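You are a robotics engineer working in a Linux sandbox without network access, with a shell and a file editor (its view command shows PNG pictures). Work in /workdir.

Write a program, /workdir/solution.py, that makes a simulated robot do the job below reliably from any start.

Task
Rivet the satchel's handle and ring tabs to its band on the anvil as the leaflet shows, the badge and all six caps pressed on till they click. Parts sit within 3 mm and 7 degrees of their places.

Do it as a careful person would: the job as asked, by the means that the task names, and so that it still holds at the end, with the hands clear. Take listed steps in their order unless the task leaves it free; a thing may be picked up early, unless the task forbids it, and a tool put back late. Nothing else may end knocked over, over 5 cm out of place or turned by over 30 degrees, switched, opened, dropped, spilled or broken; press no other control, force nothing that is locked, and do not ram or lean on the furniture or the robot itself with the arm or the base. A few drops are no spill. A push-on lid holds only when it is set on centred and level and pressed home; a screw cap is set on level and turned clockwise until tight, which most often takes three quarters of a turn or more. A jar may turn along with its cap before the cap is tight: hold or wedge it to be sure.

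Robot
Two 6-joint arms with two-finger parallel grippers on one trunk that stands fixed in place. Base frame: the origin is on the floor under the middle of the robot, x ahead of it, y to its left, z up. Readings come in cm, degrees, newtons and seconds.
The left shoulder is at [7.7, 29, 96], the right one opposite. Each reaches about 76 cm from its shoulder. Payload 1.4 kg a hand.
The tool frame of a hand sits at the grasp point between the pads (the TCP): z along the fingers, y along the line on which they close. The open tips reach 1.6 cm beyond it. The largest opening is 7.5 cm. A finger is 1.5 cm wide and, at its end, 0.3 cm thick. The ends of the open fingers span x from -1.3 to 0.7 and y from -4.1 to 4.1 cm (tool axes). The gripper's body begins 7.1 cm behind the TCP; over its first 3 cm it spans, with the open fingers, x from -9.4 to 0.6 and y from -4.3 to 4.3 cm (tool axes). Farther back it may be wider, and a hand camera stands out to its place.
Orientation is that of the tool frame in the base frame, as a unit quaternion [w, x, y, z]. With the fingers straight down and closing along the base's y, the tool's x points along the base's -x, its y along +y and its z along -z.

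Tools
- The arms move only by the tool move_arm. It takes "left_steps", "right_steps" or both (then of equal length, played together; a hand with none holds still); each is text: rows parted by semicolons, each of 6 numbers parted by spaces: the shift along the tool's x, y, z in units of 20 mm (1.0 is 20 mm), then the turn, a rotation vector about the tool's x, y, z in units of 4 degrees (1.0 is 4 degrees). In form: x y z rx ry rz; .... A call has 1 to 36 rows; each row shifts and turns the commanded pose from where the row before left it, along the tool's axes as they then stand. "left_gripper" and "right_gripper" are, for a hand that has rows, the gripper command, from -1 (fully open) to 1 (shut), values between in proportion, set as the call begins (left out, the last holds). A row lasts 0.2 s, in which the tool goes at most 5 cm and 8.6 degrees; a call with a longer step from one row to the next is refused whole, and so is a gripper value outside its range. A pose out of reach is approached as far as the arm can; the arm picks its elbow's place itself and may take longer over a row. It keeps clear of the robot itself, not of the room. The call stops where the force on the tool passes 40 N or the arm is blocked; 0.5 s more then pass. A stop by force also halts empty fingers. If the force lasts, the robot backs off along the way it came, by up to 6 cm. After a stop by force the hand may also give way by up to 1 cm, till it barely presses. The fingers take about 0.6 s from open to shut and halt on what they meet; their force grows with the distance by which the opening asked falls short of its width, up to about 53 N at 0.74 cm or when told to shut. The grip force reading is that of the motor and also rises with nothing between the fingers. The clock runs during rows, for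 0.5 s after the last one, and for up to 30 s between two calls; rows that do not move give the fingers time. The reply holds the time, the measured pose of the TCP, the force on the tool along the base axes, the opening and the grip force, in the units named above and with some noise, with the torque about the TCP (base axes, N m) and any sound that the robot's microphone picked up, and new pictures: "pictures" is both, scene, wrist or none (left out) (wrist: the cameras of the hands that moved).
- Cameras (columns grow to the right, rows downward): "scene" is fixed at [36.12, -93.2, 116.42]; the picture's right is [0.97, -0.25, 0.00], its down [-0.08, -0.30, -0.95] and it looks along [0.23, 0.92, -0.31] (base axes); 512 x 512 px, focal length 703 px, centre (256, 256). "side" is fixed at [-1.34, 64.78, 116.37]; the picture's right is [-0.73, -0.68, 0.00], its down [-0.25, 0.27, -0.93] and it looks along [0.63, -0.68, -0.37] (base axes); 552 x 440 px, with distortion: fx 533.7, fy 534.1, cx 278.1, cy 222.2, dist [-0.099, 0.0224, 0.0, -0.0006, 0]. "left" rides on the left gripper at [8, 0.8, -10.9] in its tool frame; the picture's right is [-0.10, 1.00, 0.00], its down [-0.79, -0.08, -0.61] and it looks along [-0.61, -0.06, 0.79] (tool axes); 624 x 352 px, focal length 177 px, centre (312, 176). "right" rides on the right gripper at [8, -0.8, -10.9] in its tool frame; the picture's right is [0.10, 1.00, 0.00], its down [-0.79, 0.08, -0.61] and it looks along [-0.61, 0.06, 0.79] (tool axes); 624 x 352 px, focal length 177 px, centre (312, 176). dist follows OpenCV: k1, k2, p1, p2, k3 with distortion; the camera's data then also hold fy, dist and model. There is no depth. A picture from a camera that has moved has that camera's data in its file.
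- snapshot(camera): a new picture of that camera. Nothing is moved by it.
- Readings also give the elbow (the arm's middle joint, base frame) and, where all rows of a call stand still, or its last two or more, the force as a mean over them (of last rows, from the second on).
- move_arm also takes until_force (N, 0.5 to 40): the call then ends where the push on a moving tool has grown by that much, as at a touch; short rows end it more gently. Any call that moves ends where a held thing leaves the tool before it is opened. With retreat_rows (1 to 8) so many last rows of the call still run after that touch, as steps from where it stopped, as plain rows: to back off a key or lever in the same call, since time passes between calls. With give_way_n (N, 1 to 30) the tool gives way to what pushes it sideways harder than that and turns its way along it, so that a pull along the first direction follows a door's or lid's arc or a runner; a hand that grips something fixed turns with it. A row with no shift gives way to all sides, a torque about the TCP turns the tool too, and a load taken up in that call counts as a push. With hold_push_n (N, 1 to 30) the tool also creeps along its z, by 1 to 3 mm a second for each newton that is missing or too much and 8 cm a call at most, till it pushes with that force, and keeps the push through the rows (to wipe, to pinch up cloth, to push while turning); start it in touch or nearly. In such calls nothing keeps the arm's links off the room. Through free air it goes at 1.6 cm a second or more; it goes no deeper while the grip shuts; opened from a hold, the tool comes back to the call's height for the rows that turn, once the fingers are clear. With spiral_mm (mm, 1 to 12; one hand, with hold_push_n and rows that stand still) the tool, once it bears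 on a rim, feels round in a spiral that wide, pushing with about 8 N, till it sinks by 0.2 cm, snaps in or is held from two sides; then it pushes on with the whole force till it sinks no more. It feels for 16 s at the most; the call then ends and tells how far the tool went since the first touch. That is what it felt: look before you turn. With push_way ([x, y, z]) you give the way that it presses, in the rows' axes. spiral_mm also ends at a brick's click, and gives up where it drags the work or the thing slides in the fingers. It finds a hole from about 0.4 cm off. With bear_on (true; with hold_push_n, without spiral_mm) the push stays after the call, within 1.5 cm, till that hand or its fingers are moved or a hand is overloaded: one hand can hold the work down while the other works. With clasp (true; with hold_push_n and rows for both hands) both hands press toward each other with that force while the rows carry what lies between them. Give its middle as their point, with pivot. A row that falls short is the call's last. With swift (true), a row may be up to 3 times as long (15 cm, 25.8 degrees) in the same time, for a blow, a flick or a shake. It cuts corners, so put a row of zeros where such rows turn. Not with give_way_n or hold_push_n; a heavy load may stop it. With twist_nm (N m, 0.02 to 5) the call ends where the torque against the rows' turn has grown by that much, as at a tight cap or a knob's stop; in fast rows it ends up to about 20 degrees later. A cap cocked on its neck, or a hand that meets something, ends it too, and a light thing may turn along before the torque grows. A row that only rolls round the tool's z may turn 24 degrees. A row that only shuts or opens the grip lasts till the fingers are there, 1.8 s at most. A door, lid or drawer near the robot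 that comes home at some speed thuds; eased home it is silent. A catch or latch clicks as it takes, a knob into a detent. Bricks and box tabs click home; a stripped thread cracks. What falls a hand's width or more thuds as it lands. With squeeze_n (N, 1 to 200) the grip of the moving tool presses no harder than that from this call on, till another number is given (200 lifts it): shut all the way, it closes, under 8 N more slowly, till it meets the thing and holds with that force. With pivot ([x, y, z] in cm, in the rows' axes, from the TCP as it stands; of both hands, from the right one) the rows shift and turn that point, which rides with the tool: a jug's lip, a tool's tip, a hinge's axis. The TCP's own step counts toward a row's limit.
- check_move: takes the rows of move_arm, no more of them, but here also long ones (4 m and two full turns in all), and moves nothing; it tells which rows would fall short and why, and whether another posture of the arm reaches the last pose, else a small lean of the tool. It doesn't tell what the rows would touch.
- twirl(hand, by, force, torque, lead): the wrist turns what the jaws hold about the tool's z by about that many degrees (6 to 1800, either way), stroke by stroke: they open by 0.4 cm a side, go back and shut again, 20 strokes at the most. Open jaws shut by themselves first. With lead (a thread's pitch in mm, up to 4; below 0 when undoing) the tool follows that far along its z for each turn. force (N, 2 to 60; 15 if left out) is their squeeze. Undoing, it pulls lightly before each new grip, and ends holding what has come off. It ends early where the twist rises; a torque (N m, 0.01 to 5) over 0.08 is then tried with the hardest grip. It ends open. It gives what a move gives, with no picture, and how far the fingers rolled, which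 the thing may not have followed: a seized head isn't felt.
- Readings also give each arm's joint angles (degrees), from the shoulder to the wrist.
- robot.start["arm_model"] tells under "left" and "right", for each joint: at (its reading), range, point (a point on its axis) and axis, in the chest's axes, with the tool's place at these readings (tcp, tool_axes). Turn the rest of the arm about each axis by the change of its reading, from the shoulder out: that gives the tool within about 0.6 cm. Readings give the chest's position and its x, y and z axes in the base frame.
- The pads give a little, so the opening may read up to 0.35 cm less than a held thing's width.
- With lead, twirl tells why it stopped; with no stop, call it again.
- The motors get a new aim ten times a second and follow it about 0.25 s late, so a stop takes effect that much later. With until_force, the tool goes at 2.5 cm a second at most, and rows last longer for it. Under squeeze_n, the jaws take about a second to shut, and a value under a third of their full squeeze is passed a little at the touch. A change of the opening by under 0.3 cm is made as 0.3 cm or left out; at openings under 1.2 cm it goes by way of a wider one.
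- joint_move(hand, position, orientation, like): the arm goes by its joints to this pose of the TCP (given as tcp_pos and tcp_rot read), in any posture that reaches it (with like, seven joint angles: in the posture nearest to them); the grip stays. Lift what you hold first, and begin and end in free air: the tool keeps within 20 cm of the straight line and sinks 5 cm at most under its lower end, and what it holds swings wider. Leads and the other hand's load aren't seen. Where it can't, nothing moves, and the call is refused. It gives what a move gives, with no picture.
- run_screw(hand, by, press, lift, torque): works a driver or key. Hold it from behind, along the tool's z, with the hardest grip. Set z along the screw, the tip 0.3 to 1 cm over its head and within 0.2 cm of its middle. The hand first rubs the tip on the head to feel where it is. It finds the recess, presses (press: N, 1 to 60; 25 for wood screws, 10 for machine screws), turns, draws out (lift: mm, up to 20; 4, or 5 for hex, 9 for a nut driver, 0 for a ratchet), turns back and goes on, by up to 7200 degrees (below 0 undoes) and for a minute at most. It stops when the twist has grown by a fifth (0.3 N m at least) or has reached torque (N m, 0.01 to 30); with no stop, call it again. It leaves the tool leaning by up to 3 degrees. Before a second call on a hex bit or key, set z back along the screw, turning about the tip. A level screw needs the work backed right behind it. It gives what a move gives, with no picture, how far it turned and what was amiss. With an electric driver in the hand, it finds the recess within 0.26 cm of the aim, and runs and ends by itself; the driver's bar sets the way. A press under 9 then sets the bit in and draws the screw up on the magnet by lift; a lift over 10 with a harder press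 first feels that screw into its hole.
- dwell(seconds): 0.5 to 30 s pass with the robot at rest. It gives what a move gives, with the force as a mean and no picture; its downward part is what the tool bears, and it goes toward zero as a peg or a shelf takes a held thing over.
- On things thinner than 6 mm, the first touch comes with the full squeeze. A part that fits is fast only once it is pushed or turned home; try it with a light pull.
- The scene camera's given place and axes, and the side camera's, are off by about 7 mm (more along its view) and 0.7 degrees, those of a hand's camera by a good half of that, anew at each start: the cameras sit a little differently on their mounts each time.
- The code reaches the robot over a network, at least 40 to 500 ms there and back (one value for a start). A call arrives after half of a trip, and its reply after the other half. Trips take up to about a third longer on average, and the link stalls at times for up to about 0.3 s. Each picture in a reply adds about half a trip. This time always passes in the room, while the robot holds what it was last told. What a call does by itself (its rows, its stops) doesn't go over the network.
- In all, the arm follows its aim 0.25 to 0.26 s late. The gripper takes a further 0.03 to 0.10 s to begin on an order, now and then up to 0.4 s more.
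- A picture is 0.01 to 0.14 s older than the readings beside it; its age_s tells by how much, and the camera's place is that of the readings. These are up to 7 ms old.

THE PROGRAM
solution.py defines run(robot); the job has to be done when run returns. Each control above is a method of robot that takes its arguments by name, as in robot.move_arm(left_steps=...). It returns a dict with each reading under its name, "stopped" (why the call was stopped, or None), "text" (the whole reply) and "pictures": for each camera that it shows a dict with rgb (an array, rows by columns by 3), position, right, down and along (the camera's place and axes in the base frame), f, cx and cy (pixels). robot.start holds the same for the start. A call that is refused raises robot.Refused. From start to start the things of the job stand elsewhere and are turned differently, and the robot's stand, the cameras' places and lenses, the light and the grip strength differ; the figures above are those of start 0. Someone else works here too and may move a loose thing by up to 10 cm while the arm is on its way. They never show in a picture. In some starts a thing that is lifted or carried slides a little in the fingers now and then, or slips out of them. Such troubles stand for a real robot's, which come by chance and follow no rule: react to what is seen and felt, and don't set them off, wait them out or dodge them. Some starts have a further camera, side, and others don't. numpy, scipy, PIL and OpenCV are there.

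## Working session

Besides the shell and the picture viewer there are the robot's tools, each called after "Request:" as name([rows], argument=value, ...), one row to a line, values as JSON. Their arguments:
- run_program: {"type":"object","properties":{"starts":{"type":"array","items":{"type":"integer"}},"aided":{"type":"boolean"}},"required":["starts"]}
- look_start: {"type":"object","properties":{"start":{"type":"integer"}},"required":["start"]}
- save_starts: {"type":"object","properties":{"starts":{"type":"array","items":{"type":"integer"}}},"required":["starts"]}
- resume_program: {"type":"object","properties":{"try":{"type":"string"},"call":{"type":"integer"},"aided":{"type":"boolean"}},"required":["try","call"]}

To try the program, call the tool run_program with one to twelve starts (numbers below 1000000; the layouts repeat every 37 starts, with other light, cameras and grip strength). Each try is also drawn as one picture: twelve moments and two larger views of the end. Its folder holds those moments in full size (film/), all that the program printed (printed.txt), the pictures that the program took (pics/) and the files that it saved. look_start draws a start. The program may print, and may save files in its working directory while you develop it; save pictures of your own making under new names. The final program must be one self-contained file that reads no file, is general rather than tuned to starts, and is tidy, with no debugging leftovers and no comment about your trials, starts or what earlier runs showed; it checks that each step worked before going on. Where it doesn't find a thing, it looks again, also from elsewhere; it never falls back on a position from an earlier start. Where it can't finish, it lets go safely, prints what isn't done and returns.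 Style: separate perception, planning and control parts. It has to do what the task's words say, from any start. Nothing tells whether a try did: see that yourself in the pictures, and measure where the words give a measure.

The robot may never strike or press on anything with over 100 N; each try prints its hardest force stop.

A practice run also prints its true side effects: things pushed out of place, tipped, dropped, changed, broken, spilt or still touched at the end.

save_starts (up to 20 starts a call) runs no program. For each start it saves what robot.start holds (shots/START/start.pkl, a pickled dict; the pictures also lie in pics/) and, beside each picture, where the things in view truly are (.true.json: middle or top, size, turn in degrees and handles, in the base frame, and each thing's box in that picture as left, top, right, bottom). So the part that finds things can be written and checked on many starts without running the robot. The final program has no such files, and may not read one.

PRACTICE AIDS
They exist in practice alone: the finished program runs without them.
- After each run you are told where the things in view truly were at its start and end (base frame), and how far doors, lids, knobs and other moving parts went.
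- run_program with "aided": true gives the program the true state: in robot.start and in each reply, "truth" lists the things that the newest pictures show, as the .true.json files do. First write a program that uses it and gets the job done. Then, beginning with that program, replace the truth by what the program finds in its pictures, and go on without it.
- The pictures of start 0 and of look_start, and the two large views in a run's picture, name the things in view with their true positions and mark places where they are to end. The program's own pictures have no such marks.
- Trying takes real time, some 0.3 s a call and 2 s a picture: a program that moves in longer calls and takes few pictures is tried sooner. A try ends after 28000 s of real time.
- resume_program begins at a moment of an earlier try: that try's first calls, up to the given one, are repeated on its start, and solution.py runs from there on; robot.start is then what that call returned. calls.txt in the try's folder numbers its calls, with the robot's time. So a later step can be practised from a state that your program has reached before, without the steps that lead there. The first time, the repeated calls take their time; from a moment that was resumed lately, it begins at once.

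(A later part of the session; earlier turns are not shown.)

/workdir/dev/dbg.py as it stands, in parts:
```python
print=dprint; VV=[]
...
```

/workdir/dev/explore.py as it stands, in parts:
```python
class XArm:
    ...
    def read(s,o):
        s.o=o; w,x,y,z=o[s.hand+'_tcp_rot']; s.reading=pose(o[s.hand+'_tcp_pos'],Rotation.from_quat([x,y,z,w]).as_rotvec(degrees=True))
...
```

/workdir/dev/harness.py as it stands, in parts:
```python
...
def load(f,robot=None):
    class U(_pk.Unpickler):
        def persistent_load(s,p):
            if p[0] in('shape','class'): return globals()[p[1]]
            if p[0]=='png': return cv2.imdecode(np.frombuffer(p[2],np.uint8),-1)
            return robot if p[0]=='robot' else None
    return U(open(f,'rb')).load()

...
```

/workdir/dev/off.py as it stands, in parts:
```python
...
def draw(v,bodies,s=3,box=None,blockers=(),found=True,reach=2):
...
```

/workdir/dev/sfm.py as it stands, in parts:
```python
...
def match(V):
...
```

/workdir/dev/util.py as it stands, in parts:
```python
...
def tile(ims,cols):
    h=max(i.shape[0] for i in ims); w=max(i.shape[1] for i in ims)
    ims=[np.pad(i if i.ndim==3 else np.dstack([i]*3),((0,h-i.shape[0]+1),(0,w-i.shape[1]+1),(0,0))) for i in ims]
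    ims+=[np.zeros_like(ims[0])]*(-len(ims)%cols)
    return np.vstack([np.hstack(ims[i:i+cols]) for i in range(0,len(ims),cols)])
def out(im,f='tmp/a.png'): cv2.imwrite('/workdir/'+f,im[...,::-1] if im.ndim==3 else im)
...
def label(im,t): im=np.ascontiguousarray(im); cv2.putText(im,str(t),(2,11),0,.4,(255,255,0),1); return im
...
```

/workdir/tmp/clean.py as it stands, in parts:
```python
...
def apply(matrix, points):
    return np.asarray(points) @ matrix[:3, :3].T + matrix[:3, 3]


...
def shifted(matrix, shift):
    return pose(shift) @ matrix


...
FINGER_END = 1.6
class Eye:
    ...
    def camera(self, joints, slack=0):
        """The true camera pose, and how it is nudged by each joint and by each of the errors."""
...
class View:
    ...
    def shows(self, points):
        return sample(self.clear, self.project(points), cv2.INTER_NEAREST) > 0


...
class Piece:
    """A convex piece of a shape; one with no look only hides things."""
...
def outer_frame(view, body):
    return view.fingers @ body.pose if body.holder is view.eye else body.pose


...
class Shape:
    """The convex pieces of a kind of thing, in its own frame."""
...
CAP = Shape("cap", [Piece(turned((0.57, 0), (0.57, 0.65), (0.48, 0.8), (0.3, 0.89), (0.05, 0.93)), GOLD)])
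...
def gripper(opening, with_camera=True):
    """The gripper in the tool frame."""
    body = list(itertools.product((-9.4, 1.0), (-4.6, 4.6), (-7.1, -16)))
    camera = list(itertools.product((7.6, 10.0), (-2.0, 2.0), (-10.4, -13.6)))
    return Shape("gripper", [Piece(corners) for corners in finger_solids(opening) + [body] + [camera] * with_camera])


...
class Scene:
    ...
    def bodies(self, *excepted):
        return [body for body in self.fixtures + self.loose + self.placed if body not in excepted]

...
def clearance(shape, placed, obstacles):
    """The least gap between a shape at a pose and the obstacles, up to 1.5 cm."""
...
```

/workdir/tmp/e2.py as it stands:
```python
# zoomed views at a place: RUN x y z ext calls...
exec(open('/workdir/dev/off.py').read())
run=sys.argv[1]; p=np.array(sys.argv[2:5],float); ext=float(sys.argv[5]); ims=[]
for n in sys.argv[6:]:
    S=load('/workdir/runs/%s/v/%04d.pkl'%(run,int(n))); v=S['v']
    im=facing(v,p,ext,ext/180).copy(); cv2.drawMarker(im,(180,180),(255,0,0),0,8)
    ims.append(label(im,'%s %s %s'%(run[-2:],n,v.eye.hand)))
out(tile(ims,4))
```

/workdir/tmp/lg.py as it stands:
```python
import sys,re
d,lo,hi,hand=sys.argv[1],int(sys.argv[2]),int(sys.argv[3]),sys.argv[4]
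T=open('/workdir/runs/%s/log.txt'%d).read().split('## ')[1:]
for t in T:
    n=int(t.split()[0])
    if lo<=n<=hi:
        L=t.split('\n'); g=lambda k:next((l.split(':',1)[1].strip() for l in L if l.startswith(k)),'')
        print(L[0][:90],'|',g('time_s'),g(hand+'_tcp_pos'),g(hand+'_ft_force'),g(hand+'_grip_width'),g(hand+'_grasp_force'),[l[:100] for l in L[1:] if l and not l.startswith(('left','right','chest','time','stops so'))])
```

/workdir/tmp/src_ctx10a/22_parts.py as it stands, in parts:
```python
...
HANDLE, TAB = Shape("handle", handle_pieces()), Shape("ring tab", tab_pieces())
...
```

View /workdir/tmp/a.png

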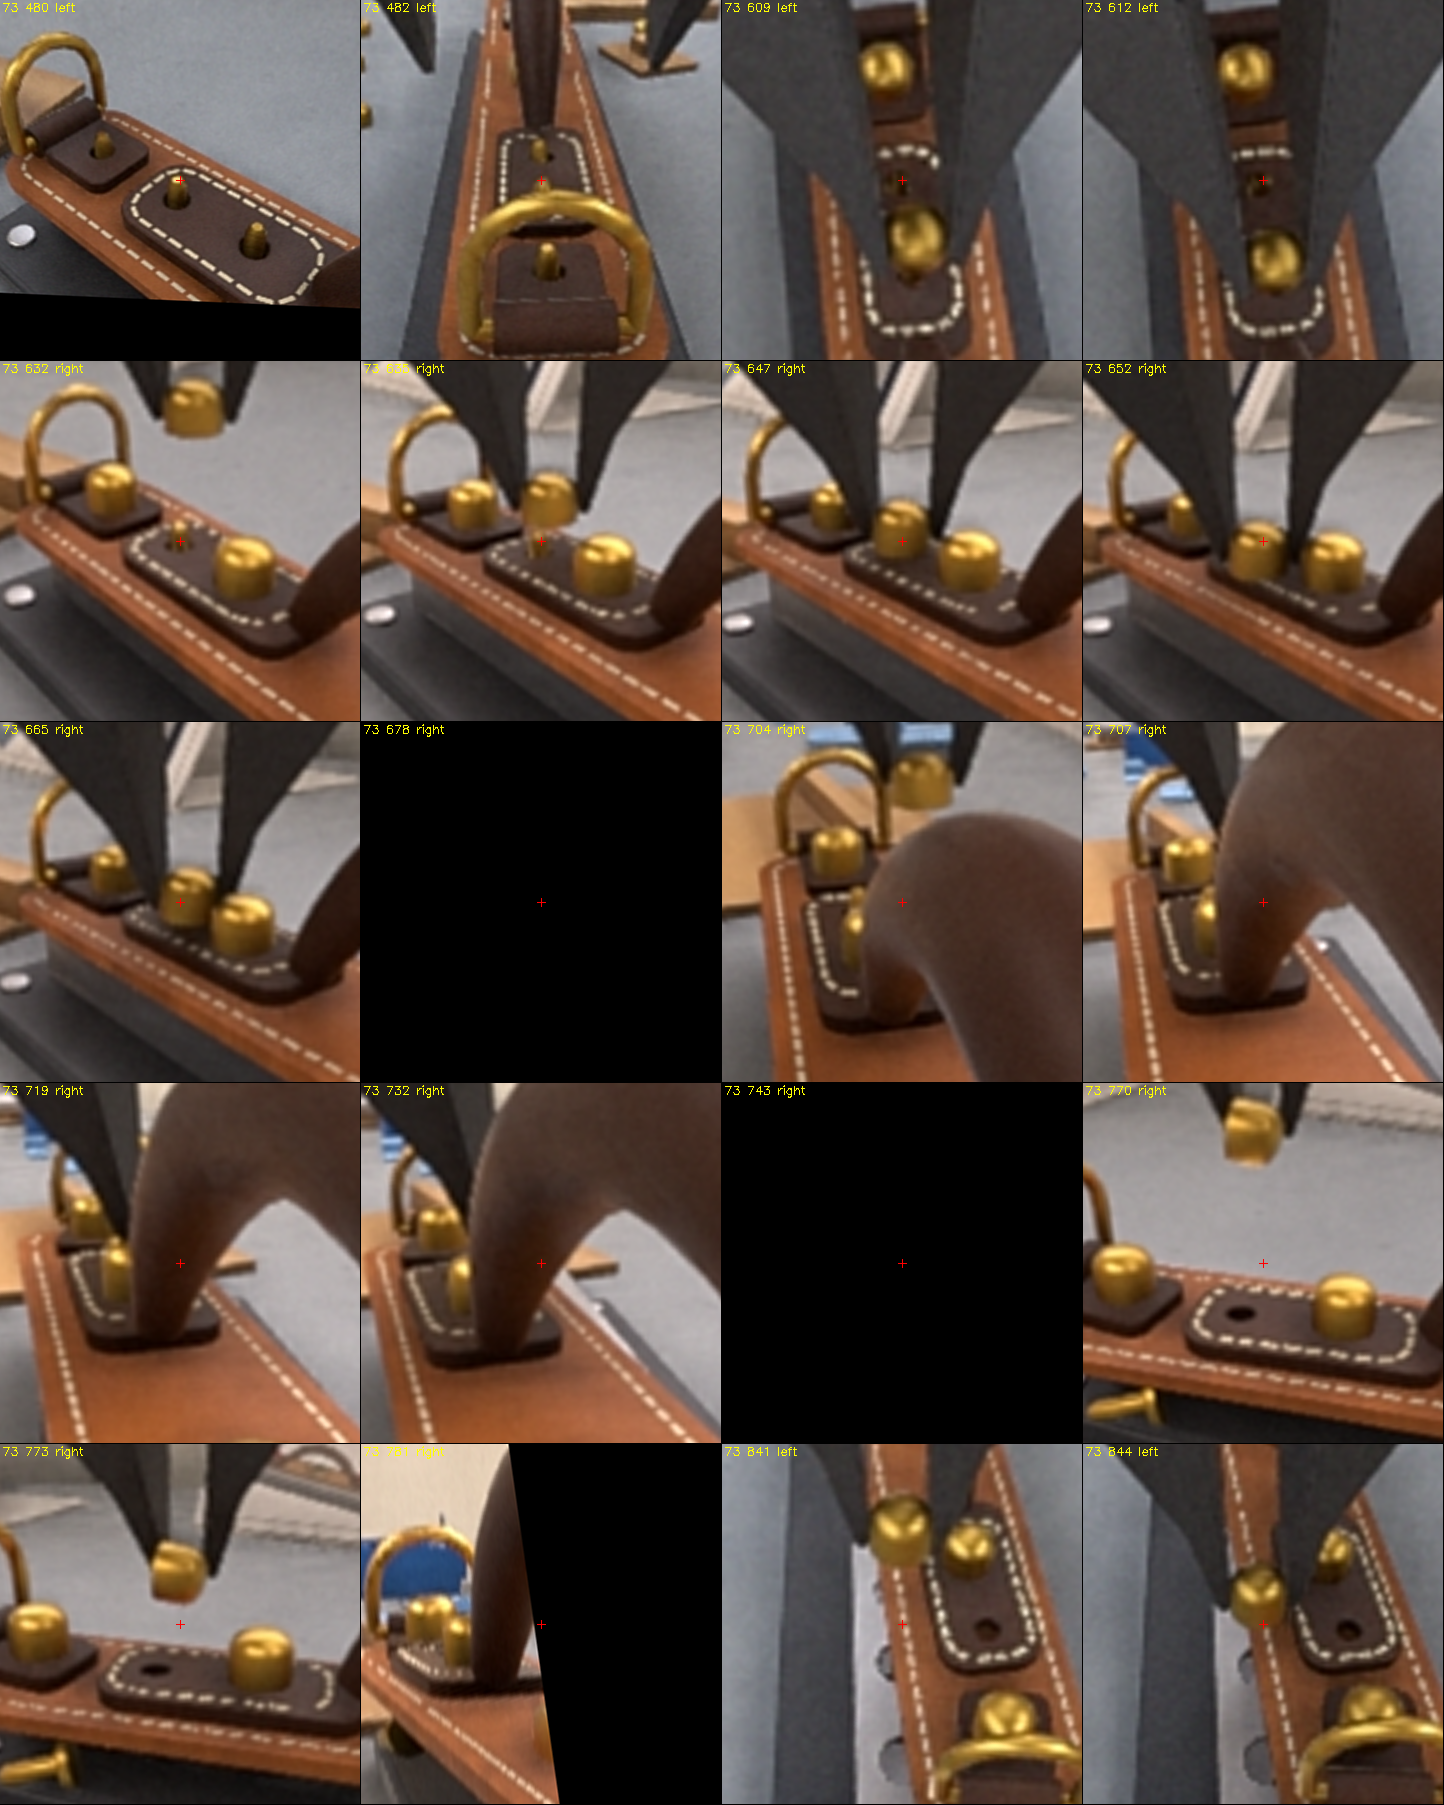

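```bash
cd /workdir && cat > tmp/caps2.py <<'E'
import re,glob,sys,collections
rows=[]
for f in sorted(glob.glob('/workdir/runs/0[45]*/dev.txt')):
    run=f.split('/')[-2]
    if int(run[:3])<int(sys.argv[2]): continue
    cur=None
    for l in open(f):
        m=re.match(r'PLAN %s at (\S+) cm.*?(left|right) cost (\S+) tilt (\d+)->(\d+) az (\S+)->(\S+)'%sys.argv[1],l)
        if l.startswith(('PLAN','RELAY')):
            cur=None
        if m:
            cur=dict(run=run,slot=float(m[1]),hand=m[2],cost=float(m[3]),tilt=int(m[5]),az=int(m[7]),dabs=0,res='',h=[]); rows.append(cur)
        elif cur is not None:
            if l.startswith('   dab'): cur['dabs']+=1; cur['h'].append(float(l.split('[')[1].split(']')[0].split()[2]))
            if 'SNAPHELD' in l: cur['res']+=' '.join(l.split()[2:4])+' r'+l.split()[7]
            if l.startswith('TROUBLE'): cur['res']+=' T:'+l[8:40].strip(); cur=None
for r in sorted(rows,key=lambda r:r['tilt']):
    if r['dabs']>3+(sys.argv[1]=='post')*3 or 'T:' in r['res'] or r['tilt']>=35: print(r['run'],r['slot'],r['hand'],'t',r['tilt'],'az',r['az'],'dabs',r['dabs'],r['res'],r['h'][-1:])
import numpy as np
for key,f in (('tilt',lambda r:r['tilt']//10*10),('slot',lambda r:r['slot']),('az',lambda r:round(abs((r['az']+90)%180-90)/30)*30),('hand',lambda r:r['hand'])):
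    G=collections.defaultdict(list)
    for r in rows:
        if r['dabs']: G[f(r)].append(r)
    for k in sorted(G): print(key,k,len(G[k]),'dabs %.1f'%np.mean([r['dabs'] for r in G[k]]),'>4: %d'%sum(r['dabs']>4 for r in G[k]),'troubles',sum('T:' in r['res'] for r in G[k]))
E
python3 tmp/caps2.py cap 44
```

```text
045_start9 -12.1 left t 0 az 75 dabs 0  T:a cap is not where it should be []
045_start13 -9.6 right t 5 az -30 dabs 1 True 20 r44 T:no cap can be taken up call 800 [-0.5]
049_start119 -12.1 left t 5 az 75 dabs 0  T:a cap is not where it should be []
049_start85 -9.6 right t 5 az -75 dabs 5 True 20 r48 [-0.56]
050_start61 -12.1 right t 5 az 90 dabs 0  T:a cap is not where it should be []
050_start61 -7.5 left t 5 az -120 dabs 7 True 25 r43 [-0.41]
050_start63 12.1 left t 5 az -105 dabs 9 True 33 r42 [-0.58]
050_start64 -12.1 right t 5 az 120 dabs 6 True 33 r52 [-0.32]
052_start73 9.6 left t 5 az 90 dabs 1 False 39 r37 T:the cap does not snap on call 89 [-0.64]
052_start73 9.6 left t 5 az -120 dabs 1 False 39 r37 T:the cap does not snap on call 93 [-0.69]
052_start73 9.6 left t 5 az 30 dabs 1 False 39 r37 T:the cap does not snap on call 97 [-0.67]
048_start59 9.6 left t 10 az -60 dabs 32  T:the cap does not go into its pla [0.01]
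049_start123 12.1 left t 10 az -75 dabs 4 True 25 r42 [-0.47]
050_start61 12.1 left t 10 az -90 dabs 1 False 39 r33 T:the cap does not snap on call 51 [-0.26]
052_start73 9.6 left t 10 az -90 dabs 1 False 39 r37 T:the cap does not snap on call 85 [-0.64]
052_start74 -12.1 right t 10 az 105 dabs 7 True 20 r48 [-0.44]
048_start59 12.1 left t 15 az -90 dabs 10 True 20 r45 [-0.53]
049_start76 7.5 left t 15 az -75 dabs 11 True 20 r43 [-0.43]
045_start13 -9.6 left t 20 az -45 dabs 0  T:the fingers do not get down to t []
045_start13 -9.6 left t 20 az -45 dabs 0  T:the fingers do not get down to t []
045_start13 -9.6 left t 20 az -45 dabs 0  T:a cap is not where it should be []
048_start55 7.5 left t 20 az 59 dabs 19 True 29 r41 [-0.41]
048_start59 9.6 left t 20 az -60 dabs 1 False 33 r46 T:a cap is not where it should be [-0.21]
050_start61 7.5 left t 20 az 75 dabs 1 False 39 r35 T:the cap does not snap on call 68 [-0.28]
050_start61 9.6 left t 20 az 0 dabs 1 False 36 r34 T:the cap does not snap on call 74 [-0.28]
052_start73 -9.6 left t 20 az -105 dabs 8 True 20 r47 [-0.36]
046_start45 -7.5 right t 25 az 90 dabs 1 True 20 r51 T:no hand gets at a cap call 715 [-0.51]
049_start123 -9.6 right t 25 az 90 dabs 9 True 33 r50 [-0.42]
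052_start73 -7.5 left t 25 az -105 dabs 12 True 20 r45 [-0.43]
052_start74 -9.6 right t 25 az -45 dabs 7 True 20 r49 [-0.42]
045_start6 -9.6 right t 30 az 60 dabs 0  T:a cap is not where it should be []
045_start6 -9.6 right t 30 az 60 dabs 0  T:the right arm was stopped on its []
045_start9 -12.1 left t 30 az -90 dabs 0  T:the left arm was stopped on its []
047_start81 -7.5 right t 30 az 60 dabs 5 True 29 r55 [-0.32]
048_start57 -9.6 left t 30 az -75 dabs 5 True 29 r48 [-0.35]
048_start59 -9.6 right t 30 az 45 dabs 18  [-0.34]
045_start13 -7.5 right t 35 az 60 dabs 1 False 39 r45 [-0.46]
045_start6 7.5 left t 35 az -75 dabs 1 True 20 r37 [-0.5]
045_start9 7.5 left t 35 az -90 dabs 1 True 20 r43 [-0.43]
045_start9 -7.5 right t 35 az 60 dabs 2 True 25 r51 [-0.36]
046_start37 -7.5 right t 35 az 15 dabs 1 True 33 r50 [-0.44]
048_start54 -12.1 left t 35 az -90 dabs 2 True 20 r53 [-0.42]
048_start56 -12.1 left t 35 az -90 dabs 10 True 29 r56 [-0.31]
048_start57 -12.1 left t 35 az -90 dabs 8 True 20 r49 [-0.43]
049_start76 -9.6 right t 35 az 45 dabs 1 True 20 r49 [-0.42]
050_start64 7.5 right t 35 az 60 dabs 1 True 20 r59 [-0.54]
052_start72 7.5 left t 35 az -45 dabs 1 True 20 r49 [-0.48]
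052_start74 9.6 right t 35 az 45 dabs 1 True 20 r59 [-0.49]
046_start37 7.5 left t 40 az -60 dabs 1 True 25 r51 [-0.44]
048_start51 -9.6 right t 40 az 45 dabs 1 True 25 r54 [-0.44]
048_start59 -9.6 right t 40 az 45 dabs 26 False 39 r44 [-0.2]
050_start61 7.5 right t 40 az 75 dabs 1 True 20 r56 [-0.45]
050_start63 7.5 left t 40 az -75 dabs 1 True 20 r43 [-0.46]
052_start73 9.6 right t 40 az 45 dabs 27  T:the cap does not go into its pla [-0.23]
052_start74 7.5 left t 40 az -15 dabs 1 True 25 r51 [-0.48]
045_start9 -9.6 right t 45 az 45 dabs 2 True 36 r50 [-0.4]
046_start37 12.1 right t 45 az 60 dabs 2 True 25 r61 [-0.28]
046_start37 -9.6 right t 45 az 90 dabs 1 True 25 r49 [-0.37]
047_start81 -9.6 right t 45 az 90 dabs 1 True 25 r54 [-0.48]
048_start51 7.5 left t 45 az -90 dabs 1 True 33 r48 [-0.42]
049_start136 12.1 left t 45 az -30 dabs 1 True 20 r65 [-0.47]
049_start136 9.6 left t 45 az -30 dabs 0  []
049_start85 -12.1 left t 45 az -75 dabs 5 True 20 r55 [-0.41]
050_start63 9.6 right t 45 az 45 dabs 1 True 20 r63 [-0.42]
050_start64 12.1 right t 45 az 75 dabs 1 True 20 r62 [-0.4]
050_start64 9.6 right t 45 az 0 dabs 1 True 20 r60 [-0.41]
052_start72 9.6 right t 45 az 90 dabs 1 True 20 r52 [-0.42]
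052_start73 9.6 right t 45 az 75 dabs 20 False 33 r60 T:the cap does not snap on call 74 [-0.58]
052_start73 9.6 right t 45 az 15 dabs 1 False 29 r60 T:the cap does not snap on call 77 [-0.6]
048_start51 -12.1 right t 50 az -15 dabs 0  T:a cap is not where it should be []
tilt 0 24 dabs 2.1 >4: 4 troubles 4
tilt 10 39 dabs 2.6 >4: 4 troubles 3
tilt 20 29 dabs 2.9 >4: 5 troubles 4
tilt 30 29 dabs 2.7 >4: 5 troubles 0
tilt 40 20 dabs 4.8 >4: 4 troubles 3
slot -12.1 18 dabs 2.9 >4: 5 troubles 0
slot -9.6 22 dabs 4.4 >4: 7 troubles 1
slot -7.5 23 dabs 2.2 >4: 3 troubles 1
slot 7.5 23 dabs 2.3 >4: 2 troubles 1
slot 9.6 31 dabs 3.5 >4: 3 troubles 10
slot 12.1 24 dabs 2.0 >4: 2 troubles 1
az 0 9 dabs 1.1 >4: 0 troubles 2
az 30 6 dabs 1.2 >4: 0 troubles 2
az 60 88 dabs 3.6 >4: 18 troubles 6
az 90 38 dabs 1.9 >4: 4 troubles 4
hand left 84 dabs 2.6 >4: 12 troubles 9
hand right 57 dabs 3.4 >4: 10 troubles 5
```

```bash
cd /workdir && sed -n 395,515p runs/052_start73/dev.txt | cut -c1-170 | grep -E "tried|PLAN|in hand" | tr '\n' ' ' | sed 's/  */ /g; s/in hand/\nin hand/g; s/PLAN/\nPLAN/g'; python3 tmp/e2.py 052_start73 41.8 18.9 77.9 1.8 632 635 647 652 665 | head; cat > tmp/e3.py <<'E'
exec(open('/workdir/dev/off.py').read())
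run=sys.argv[1]; ims=[]
for n in sys.argv[2:]:
    S=load('/workdir/runs/%s/v/%04d.pkl'%(run,int(n))); v=S['v']; sc=S['sc']
    B=[b for b in sc.bodies() if b.shape.radius>5 or v.shows(outer_frame(v,b)[:3,3])]
    ims.append(label(draw(v,B,s=3,box=(162,20,462,250),blockers=sc.bodies()),n))
out(tile(ims,2),'tmp/b.png')
E
python3 tmp/e3.py 052_start73 635 647 652 665 707 719
```

```text
PLAN cap at 9.6 cm from th cap [ 61.1 -12.3 74. ]->[41.8 18.9 77.6] right cost 2.7 tilt 40->40 az 0->45 at [0.3 0. 0.6] 
in hand [-0.01 -0. -0. -0.06 -0.01 -0. ] w 1.13 None 
in hand [0.93, 0.93] [0. 0. 0. 0. 0. 0.] w 1.13 None 
in hand [0.93, 0.93] [0. 0. 0. 0. 0. 0.] w 1.13 None tried [ 0.06 0.1 -0.21] tried [ 0.06 0.06 -0.21] tried [-0.02 0.04 -0.23] tried [-0.01 0.05 -0.2 ] tried [-0.05 0.04 -0.19] tried [-0.06 0.05 -0.2 ] tried [-0.07 0.05 -0.2 ] tried [-0.04 0. -0.21] 
in hand [0.71, 0.94] [0. 0. 0. 0. 0. 0.] w 1.13 None 
in hand [0.86, 1.0] [0. 0. 0. 0. 0. 0.] w 1.13 None tried [-0.03 0.03 -0.27] tried [0.43 0.2 0.08] tried [0.37 0.08 0.05] tried [ 0.23 -0.02 0.02] tried [0.34 0.02 0.04] tried [ 0.13 -0.18 0.04] tried [ 0.26 -0.13 0.02] tried [ 0.14 -0.17 0.01] 
in hand [0.85, 0.93] [0. 0. 0. 0. 0. 0.] w 1.12 None tried [0.16 0.36 0.03] tried [-0.08 0.03 -0.37] tried [-0.16 -0.05 -0.13] tried [0.26 0.22 0.12] tried [-0.06 -0.15 -0.21] tried [ 0. -0.12 -0.24] tried [-0.02 -0.1 -0.26] tried [ 0.06 -0.05 -0.23] 
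in hand [0.71, 1.0] [0. 0. 0. 0. 0. 0.] w 1.11 None 
in hand [0.86, 1.0] [0. 0. 0. 0. 0. 0.] w 1.11 None 
PLAN cap at 9.6 cm from th cap [ 60.9 -12.6 74. ]->[41.8 18.9 77.6] right cost 2.5 tilt 45->45 az 0->75 at [0.4 0. 0.6] 
in hand [ 0.02 0.03 -0. -0. -0.25 0. ] w 1.11 None 
in hand [1.0, 0.94] [0. 0. 0. 0. 0. 0.] w 1.11 None 
in hand [0.0, 0.0] [0. 0. 0. 0. 0. 0.] w 1.11 None tried [ 0.11 0.34 -0.18] tried [-0.06 0.26 -0.18] tried [-0.06 0.18 -0.16] tried [-0.08 0.17 -0.15] tried [ 0. 0.18 -0.15] tried [-0.03 -0.01 -0.17] tried [ 0.07 0.13 -0.18] tried [ 0.01 0.01 -0.18] 
in hand [0.0, 0.0] [0. 0. 0. 0. 0. 0.] w 1.11 None tried [ 0.07 -0.03 -0.22] tried [-0.03 -0.18 -0.25] tried [ 0.12 -0.07 -0.25] tried [ 0.03 -0.2 -0.26] tried [-0.01 -0.16 -0.25] tried [-0.06 -0.08 -0.23] tried [ 0.04 0.07 -0.26] tried [-0.04 0.1 -0.24] 
in hand [0.0, 0.0] [0. 0. 0. 0. 0. 0.] w 1.11 None tried [-0.1 0.03 -0.26] 
```

View /workdir/tmp/b.png

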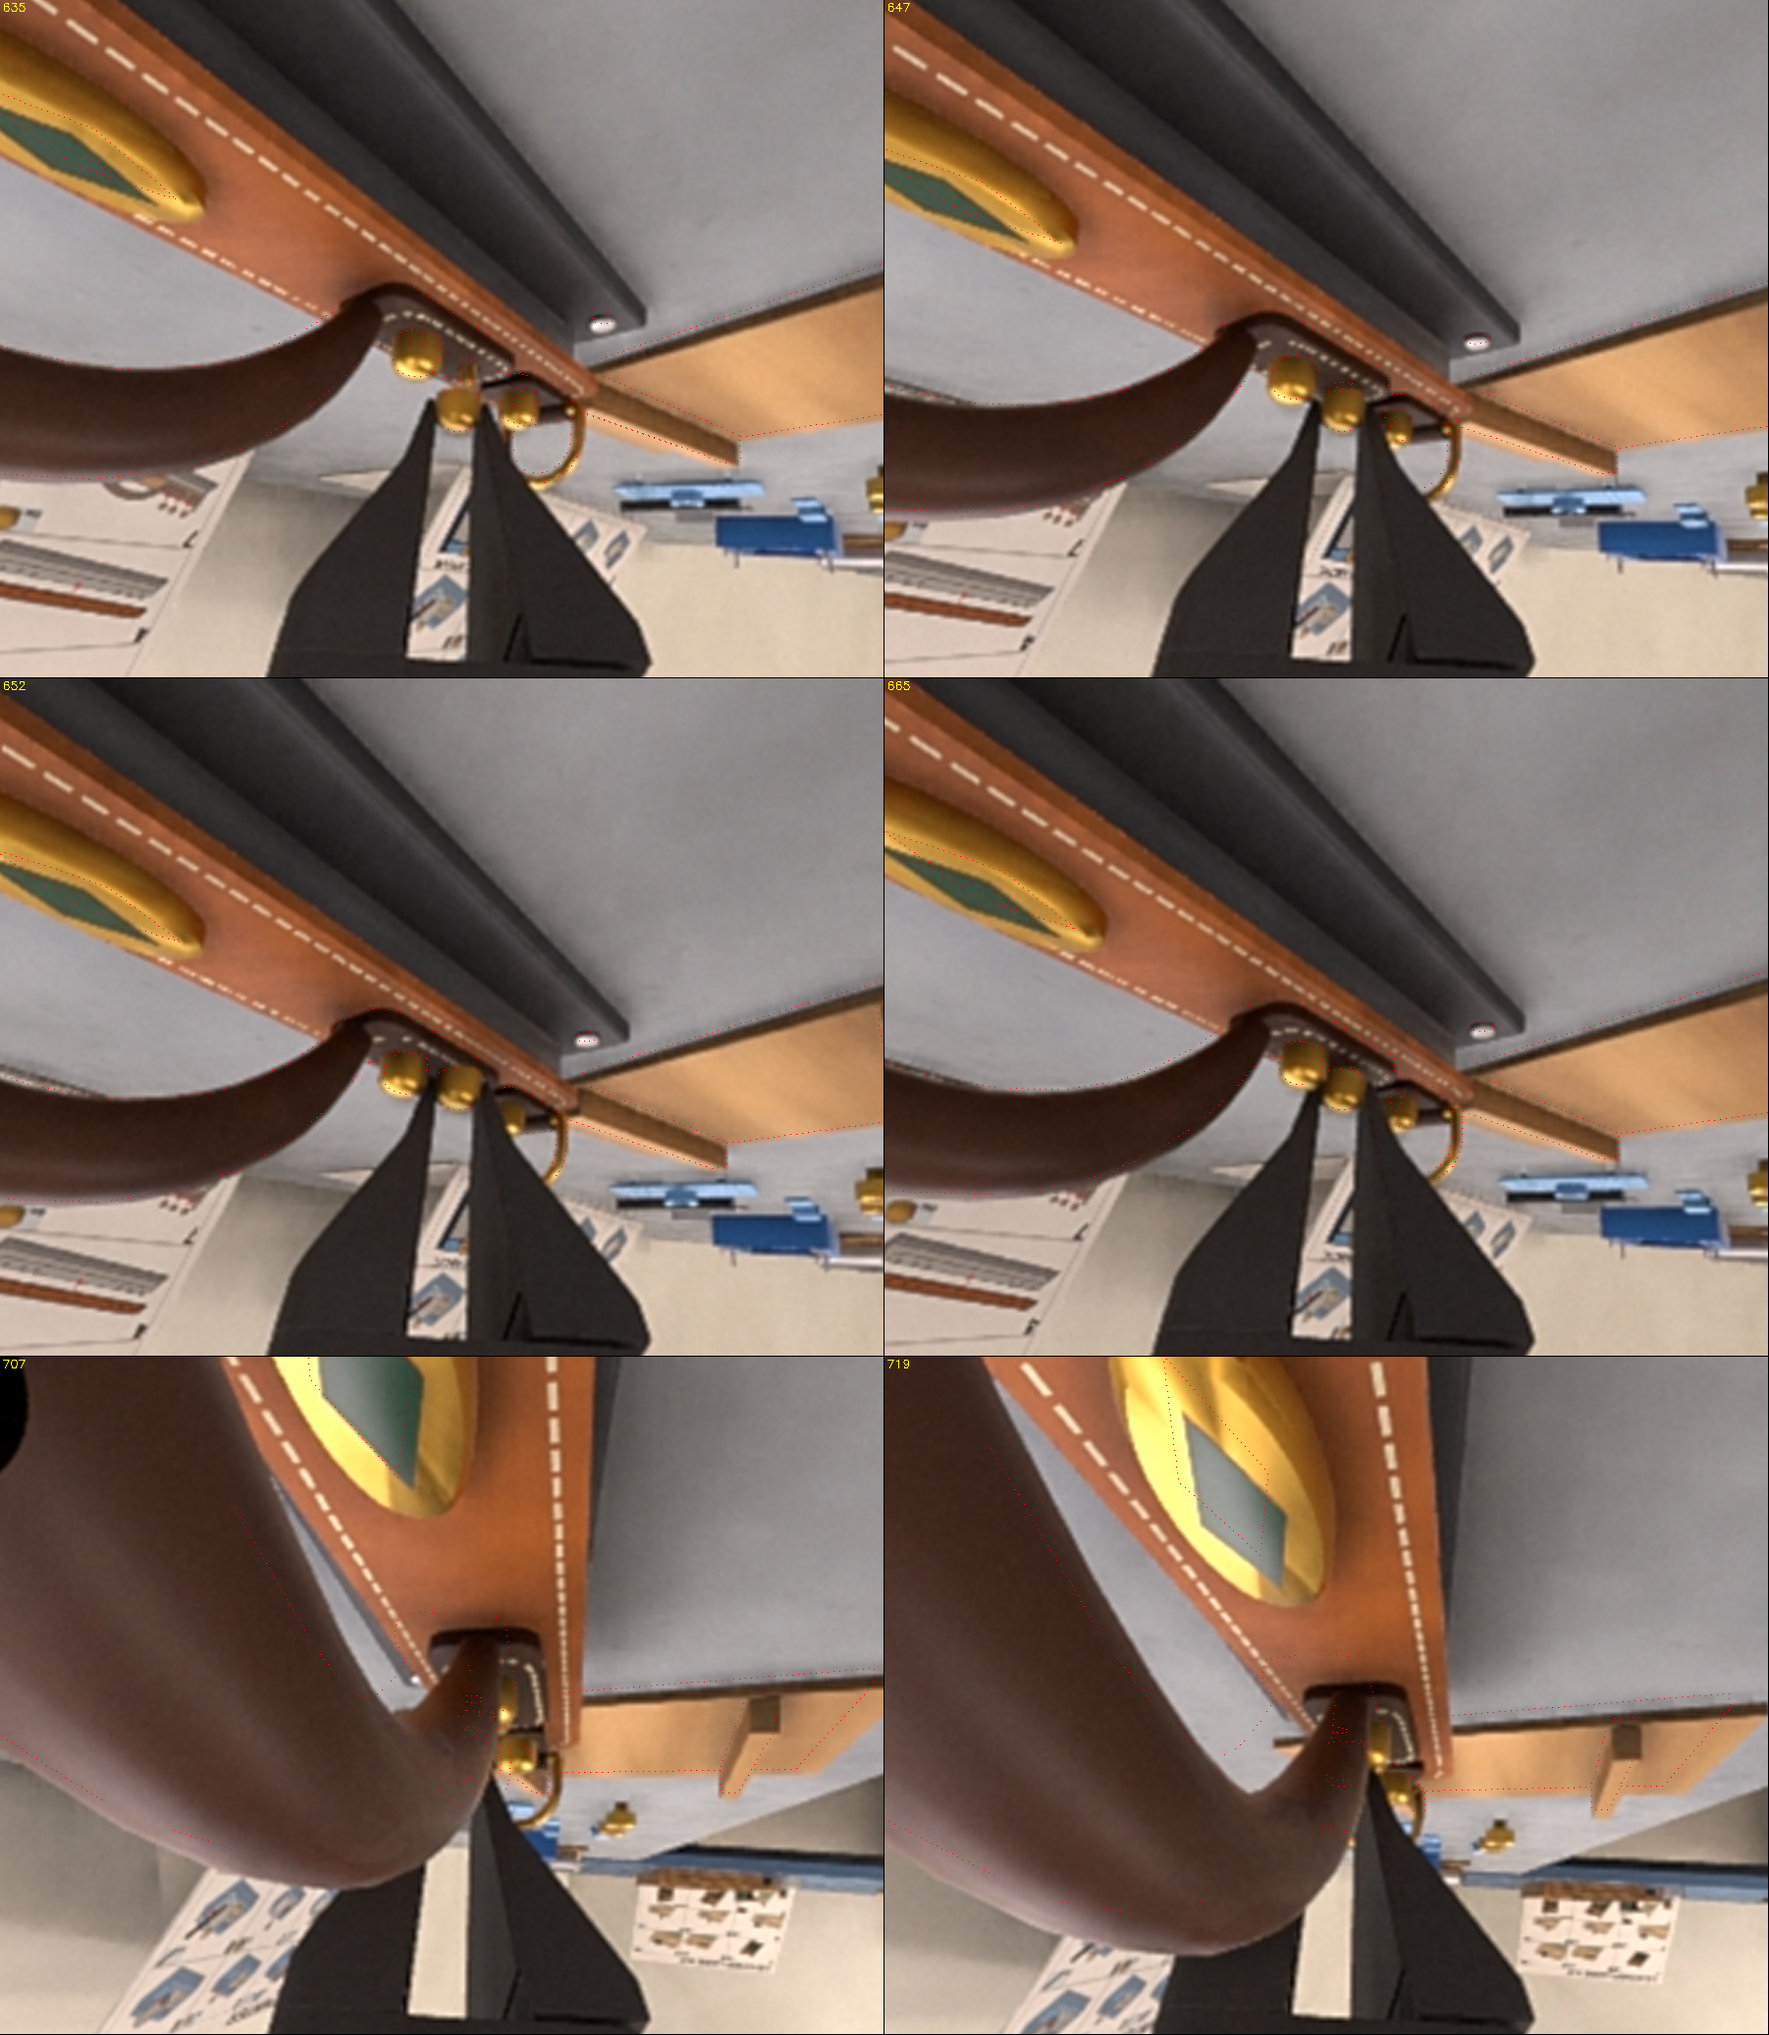

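```bash
cd /workdir && python3 tmp/caps2.py post 46 | awk '!/dabs [0-6] /' ; cat > tmp/c1.py <<'E'
exec(open('/workdir/dev/off.py').read())
cam=Shape('c',[gripper(2.0).pieces[-1]]); body=Shape('b',[gripper(2.0).pieces[-2]]); fing=Shape('f',gripper(1.1).pieces[:-2])
br=Shape('br',[Piece(list(itertools.product((1, 10.0), (-2.0, 2.0), (-10.4, -13.6))))])
for n in (635,707,719,732):
    S=load('/workdir/runs/052_start73/v/%04d.pkl'%n); v=S['v']; sc=S['sc']
    for dz in (0,-0.7,-1.2):
        F=shifted(v.fingers,dz*Z); H=[b for b in sc.placed if b.shape is HANDLE]
        print(n,dz,apply(F,FINGER_END*Z),v.camera[:3,3],[round(clearance(s,F,H),2) for s in (cam,br,body,fing)],round(clearance(fing,F,[b for b in sc.placed if b.shape in (CAP,TAB)]),2))
E
python3 tmp/c1.py; python3 tmp/lg.py 052_start73 706 741 right | cut -c1-250
```

```text
048_start55 -9.6 right t 0 az 89 dabs 9  [-0.19]
048_start55 12.1 left t 5 az -121 dabs 32  [-0.23]
048_start55 9.6 left t 5 az -1 dabs 8  [-0.23]
048_start57 9.6 left t 5 az 15 dabs 12  [-0.22]
049_start123 12.1 left t 5 az 90 dabs 12  [-0.18]
049_start85 9.6 left t 5 az 30 dabs 12  [-0.21]
050_start60 -12.1 right t 5 az 90 dabs 7  [-0.2]
052_start71 7.5 right t 5 az 135 dabs 13  [-0.18]
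048_start59 -7.5 right t 10 az 135 dabs 9  [-0.24]
049_start119 7.5 left t 10 az 45 dabs 11  [-0.19]
046_start62 -12.1 right t 15 az -45 dabs 21  [-0.18]
048_start54 -12.1 right t 15 az 30 dabs 9  [-0.18]
049_start85 -12.1 right t 15 az 90 dabs 36  T:the post does not go into its pl [-0.04]
049_start85 -7.5 right t 15 az 30 dabs 9  [-0.25]
050_start60 7.5 left t 15 az 60 dabs 7  [-0.23]
046_start48 -9.6 right t 20 az -15 dabs 9  [-0.21]
046_start65 -7.5 right t 20 az 15 dabs 30  [-0.2]
046_start68 12.1 left t 20 az -15 dabs 35  [-0.21]
046_start68 9.6 left t 20 az -15 dabs 12  [-0.18]
047_start81 -9.6 left t 20 az -30 dabs 21  [-0.15]
048_start54 7.5 left t 20 az 30 dabs 12  [-0.27]
049_start85 7.5 left t 20 az 15 dabs 8  [-0.24]
051_start66 7.5 left t 20 az -15 dabs 8  [-0.03]
052_start70 7.5 right t 20 az 45 dabs 16  [-0.22]
052_start70 -12.1 right t 20 az 90 dabs 8  [-0.22]
052_start70 -9.6 right t 20 az -45 dabs 36  T:the post does not go into its pl [0.01]
052_start70 -9.6 right t 20 az 105 dabs 30  [-0.1]
047_start81 -7.5 left t 25 az -30 dabs 8  [-0.23]
047_start99 -9.6 right t 25 az -30 dabs 12  T:a post is not where it should be [-0.12]
048_start56 9.6 right t 25 az 45 dabs 12  [-0.17]
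049_start119 -7.5 left t 25 az 60 dabs 36  T:the post does not go into its pl [0.01]
049_start119 -7.5 left t 25 az 30 dabs 21  [-0.2]
049_start79 9.6 left t 25 az -15 dabs 36  T:the post does not go into its pl [-0.02]
049_start79 9.6 left t 25 az -45 dabs 12  [-0.21]
051_start66 -9.6 right t 25 az 15 dabs 8  [-0.23]
052_start69 -7.5 left t 25 az -30 dabs 36  T:the post does not go into its pl [0.01]
052_start70 9.6 right t 25 az 30 dabs 16  [-0.21]
046_start42 7.5 left t 30 az -30 dabs 8  [-0.18]
046_start42 -12.1 right t 30 az 15 dabs 15  [-0.17]
046_start42 -9.6 right t 30 az 30 dabs 12  [-0.2]
046_start45 -9.6 right t 30 az 30 dabs 36  T:the post does not go into its pl [-0.08]
049_start79 -9.6 right t 30 az 30 dabs 21  [-0.15]
049_start79 -7.5 right t 30 az 30 dabs 9  [-0.22]
050_start64 12.1 left t 30 az -30 dabs 9  [-0.23]
046_start39 7.5 left t 40 az 30 dabs 17  [-0.22]
046_start45 -7.5 left t 40 az 30 dabs 36  T:the post does not go into its pl [-0.02]
046_start45 -7.5 right t 45 az 30 dabs 9  [-0.2]
046_start62 12.1 left t 45 az -15 dabs 13  T:the post does not go into its pl [-1.16]
046_start62 7.5 right t 45 az 30 dabs 12  [-0.19]
049_start123 -12.1 right t 45 az -30 dabs 36  T:the post does not go into its pl [-0.04]
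049_start123 -7.5 left t 45 az 30 dabs 12  [-0.19]
049_start136 12.1 left t 45 az -15 dabs 11  [-0.18]
049_start136 7.5 right t 45 az 30 dabs 11  [-0.19]
052_start69 7.5 right t 45 az 45 dabs 11  [-0.19]
052_start69 -7.5 left t 45 az 15 dabs 36  T:the post does not go into its pl [0.03]
046_start62 9.6 right t 50 az 30 dabs 8  [-0.22]
046_start62 7.5 left t 50 az -30 dabs 12  [-0.13]
tilt 0 65 dabs 4.5 >4: 17 troubles 0
tilt 10 33 dabs 6.4 >4: 19 troubles 1
tilt 20 52 dabs 10.2 >4: 29 troubles 5
tilt 30 30 dabs 6.4 >4: 13 troubles 2
tilt 40 33 dabs 8.7 >4: 16 troubles 5
tilt 50 12 dabs 4.5 >4: 3 troubles 1
slot -12.1 38 dabs 6.5 >4: 15 troubles 2
slot -9.6 39 dabs 7.8 >4: 19 troubles 4
slot -7.5 35 dabs 9.7 >4: 19 troubles 4
slot 7.5 37 dabs 6.5 >4: 21 troubles 1
slot 9.6 40 dabs 5.8 >4: 13 troubles 2
slot 12.1 36 dabs 5.8 >4: 10 troubles 1
az 0 56 dabs 7.4 >4: 28 troubles 3
az 30 56 dabs 9.2 >4: 35 troubles 8
az 60 91 dabs 5.6 >4: 26 troubles 2
az 90 22 dabs 5.7 >4: 8 troubles 1
hand left 113 dabs 7.0 >4: 47 troubles 8
hand right 112 dabs 6.9 >4: 50 troubles 6
635 0 [42.36 19.21 79.03] [33.22  8.22 83.2 ] [1.5, 1.5, 1.5, np.float64(0.84)] 0.79
635 -0.7 [42.36 19.21 78.33] [33.22  8.22 83.2 ] [1.5, 1.5, 1.5, np.float64(0.48)] 0.34
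635 -1.2 [42.36 19.21 77.83] [33.22  8.22 83.2 ] [1.5, 1.5, np.float64(1.25), np.float64(-0.02)] 0.06
707 0 [41.91 19.41 79.52] [39.44  5.01 82.43] [np.float64(1.21), np.float64(1.21), 1.5, np.float64(1.17)] 1.5
707 -0.7 [41.91 19.41 78.82] [39.44  5.01 82.43] [np.float64(0.84), np.float64(0.84), 1.5, np.float64(0.72)] 1.01
707 -1.2 [41.91 19.41 78.32] [39.44  5.01 82.43] [np.float64(0.64), np.float64(0.64), 1.5, np.float64(0.37)] 0.69
719 0 [41.46 18.73 78.82] [39.03  4.4  82.07] [np.float64(1.39), np.float64(1.39), 1.5, np.float64(0.69)] 0.49
719 -0.7 [41.46 18.73 78.12] [39.03  4.4  82.07] [np.float64(1.0), np.float64(1.0), np.float64(1.44), np.float64(0.21)] 0.02
719 -1.2 [41.46 18.73 77.62] [39.03  4.4  82.07] [np.float64(0.79), np.float64(0.79), np.float64(1.08), np.float64(-0.11)] -0.31
732 0 [41.33 18.64 78.7 ] [38.88  4.32 82.  ] [np.float64(1.48), np.float64(1.48), 1.5, np.float64(0.68)] 0.33
732 -0.7 [41.33 18.64 78.  ] [38.88  4.32 82.  ] [np.float64(1.11), np.float64(1.11), np.float64(1.25), np.float64(0.11)] -0.11
732 -1.2 [41.33 18.64 77.5 ] [38.88  4.32 82.  ] [np.float64(0.92), np.float64(0.92), np.float64(0.91), np.float64(-0.17)] -0.44
706 move_arm {}  | 2033.7 [42.06, 18.74, 81.18] [0.1, 0.4, 0.8] 1.11 26.2 []
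707 move_arm {'pictures': 'wrist'}  | 2035.0 [42.06, 18.75, 80.88] [0.9, -0.8, 0.5] 1.11 26.1 []
708 move_arm {}  | 2036.5 [42.12, 18.7, 80.51] [0.0, -1.4, 0.8] 1.11 26.3 []
709 move_arm {}  | 2040.4 [42.3, 18.96, 79.95] [-1.6, 0.0, 1.9] 1.11 26.2 []
710 move_arm {}  | 2044.8 [42.21, 18.81, 79.94] [-1.1, -1.1, 3.3] 1.11 26.0 []
711 move_arm {}  | 2049.3 [42.24, 18.72, 79.97] [-0.7, -0.2, 2.3] 1.11 26.0 []
712 move_arm {}  | 2053.7 [42.24, 18.68, 79.97] [0.4, -0.1, 1.8] 1.11 26.4 []
713 move_arm {}  | 2058.2 [42.32, 18.69, 79.97] [1.0, 0.3, 3.7] 1.11 25.9 []
714 move_arm {}  | 2062.7 [42.26, 18.53, 79.95] [-0.7, -0.1, 2.8] 1.11 26.2 []
715 move_arm {}  | 2067.1 [42.34, 18.68, 79.94] [0.4, 0.3, 2.0] 1.11 26.3 []
716 move_arm {}  | 2071.6 [42.34, 18.54, 79.95] [0.7, 0.1, 3.1] 1.11 26.2 []
717 move_arm {}  | 2073.4 [41.85, 17.88, 80.04] [1.1, 0.7, -0.1] 1.11 26.3 []
718 move_arm {}  | 2074.7 [41.8, 17.87, 80.06] [0.7, 0.3, -0.6] 1.11 26.2 []
719 move_arm {'pictures': 'wrist'}  | 2075.9 [41.8, 17.88, 80.06] [-0.4, -1.0, -0.2] 1.11 25.9 []
720 move_arm {}  | 2077.5 [41.96, 17.92, 80.07] [0.4, 0.9, 0.0] 1.11 26.5 []
721 move_arm {}  | 2082.0 [41.99, 17.94, 79.9] [-1.0, -0.8, 3.2] 1.11 26.4 []
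722 move_arm {}  | 2087.3 [42.36, 18.47, 79.78] [-1.3, 0.0, 2.0] 1.11 26.4 []
723 move_arm {}  | 2091.7 [42.27, 18.31, 79.75] [-1.4, -1.4, 3.3] 1.11 26.0 []
724 move_arm {}  | 2096.2 [42.32, 18.49, 79.76] [-0.6, 1.1, 3.2] 1.11 26.8 []
725 move_arm {}  | 2100.6 [42.2, 18.4, 79.75] [0.3, -0.1, 3.0] 1.11 25.4 []
726 move_arm {}  | 2105.1 [42.16, 18.44, 79.76] [1.2, -0.8, 2.1] 1.11 25.9 []
727 move_arm {}  | 2109.6 [42.11, 18.51, 79.77] [-0.2, -0.2, 2.3] 1.11 26.4 []
728 move_arm {}  | 2114.0 [42.2, 18.66, 79.75] [0.0, 1.2, 2.1] 1.11 25.6 []
729 move_arm {}  | 2118.5 [42.13, 18.68, 79.76] [0.6, 1.0, 3.6] 1.11 25.9 []
730 move_arm {}  | 2120.3 [41.64, 17.92, 79.9] [0.7, 1.5, 0.8] 1.11 26.0 []
731 move_arm {}  | 2121.6 [41.61, 17.77, 79.91] [0.3, 0.1, -0.2] 1.11 25.6 []
732 move_arm {'pictures': 'wrist'}  | 2122.8 [41.69, 17.81, 79.96] [0.3, -0.5, -0.4] 1.11 26.4 []
733 move_arm {}  | 2124.6 [41.85, 18.0, 80.07] [-0.1, -0.2, -1.2] 1.11 25.4 []
734 move_arm {}  | 2129.0 [41.75, 17.97, 79.77] [0.4, 0.1, 3.3] 1.11 25.8 []
735 move_arm {}  | 2134.3 [42.3, 18.5, 79.76] [0.5, 0.2, 3.0] 1.11 26.0 []
736 move_arm {}  | 2138.8 [42.36, 18.39, 79.43] [-0.1, -0.7, 1.5] 1.11 26.4 []
737 move_arm {'squeeze_n': 200}  | 2142.6 [42.37, 18.4, 79.38] [-1.0, -0.4, 2.5] 1.08 50.5 []
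738 move_arm {'squeeze_n': 200}  | 2146.7 [42.29, 18.44, 79.39] [-0.6, -1.0, 0.9] 1.08 50.4 []
739 move_arm {'squeeze_n': 200}  | 2151.3 [42.22, 18.21, 79.45] [-0.3, -0.8, 0.6] 1.08 50.2 []
740 move_arm {'squeeze_n': 200}  | 2154.3 [42.6, 18.88, 80.01] [-1.2, -1.7, 1.6] 1.08 50.5 ['stopped in row 12 (right hand): the arm was blocked (hand on something outside); the commanded pose ']
741 move_arm {}  | 2156.8 [41.67, 17.47, 79.99] [0.0, -0.1, -1.0] 1.08 50.7 []
```

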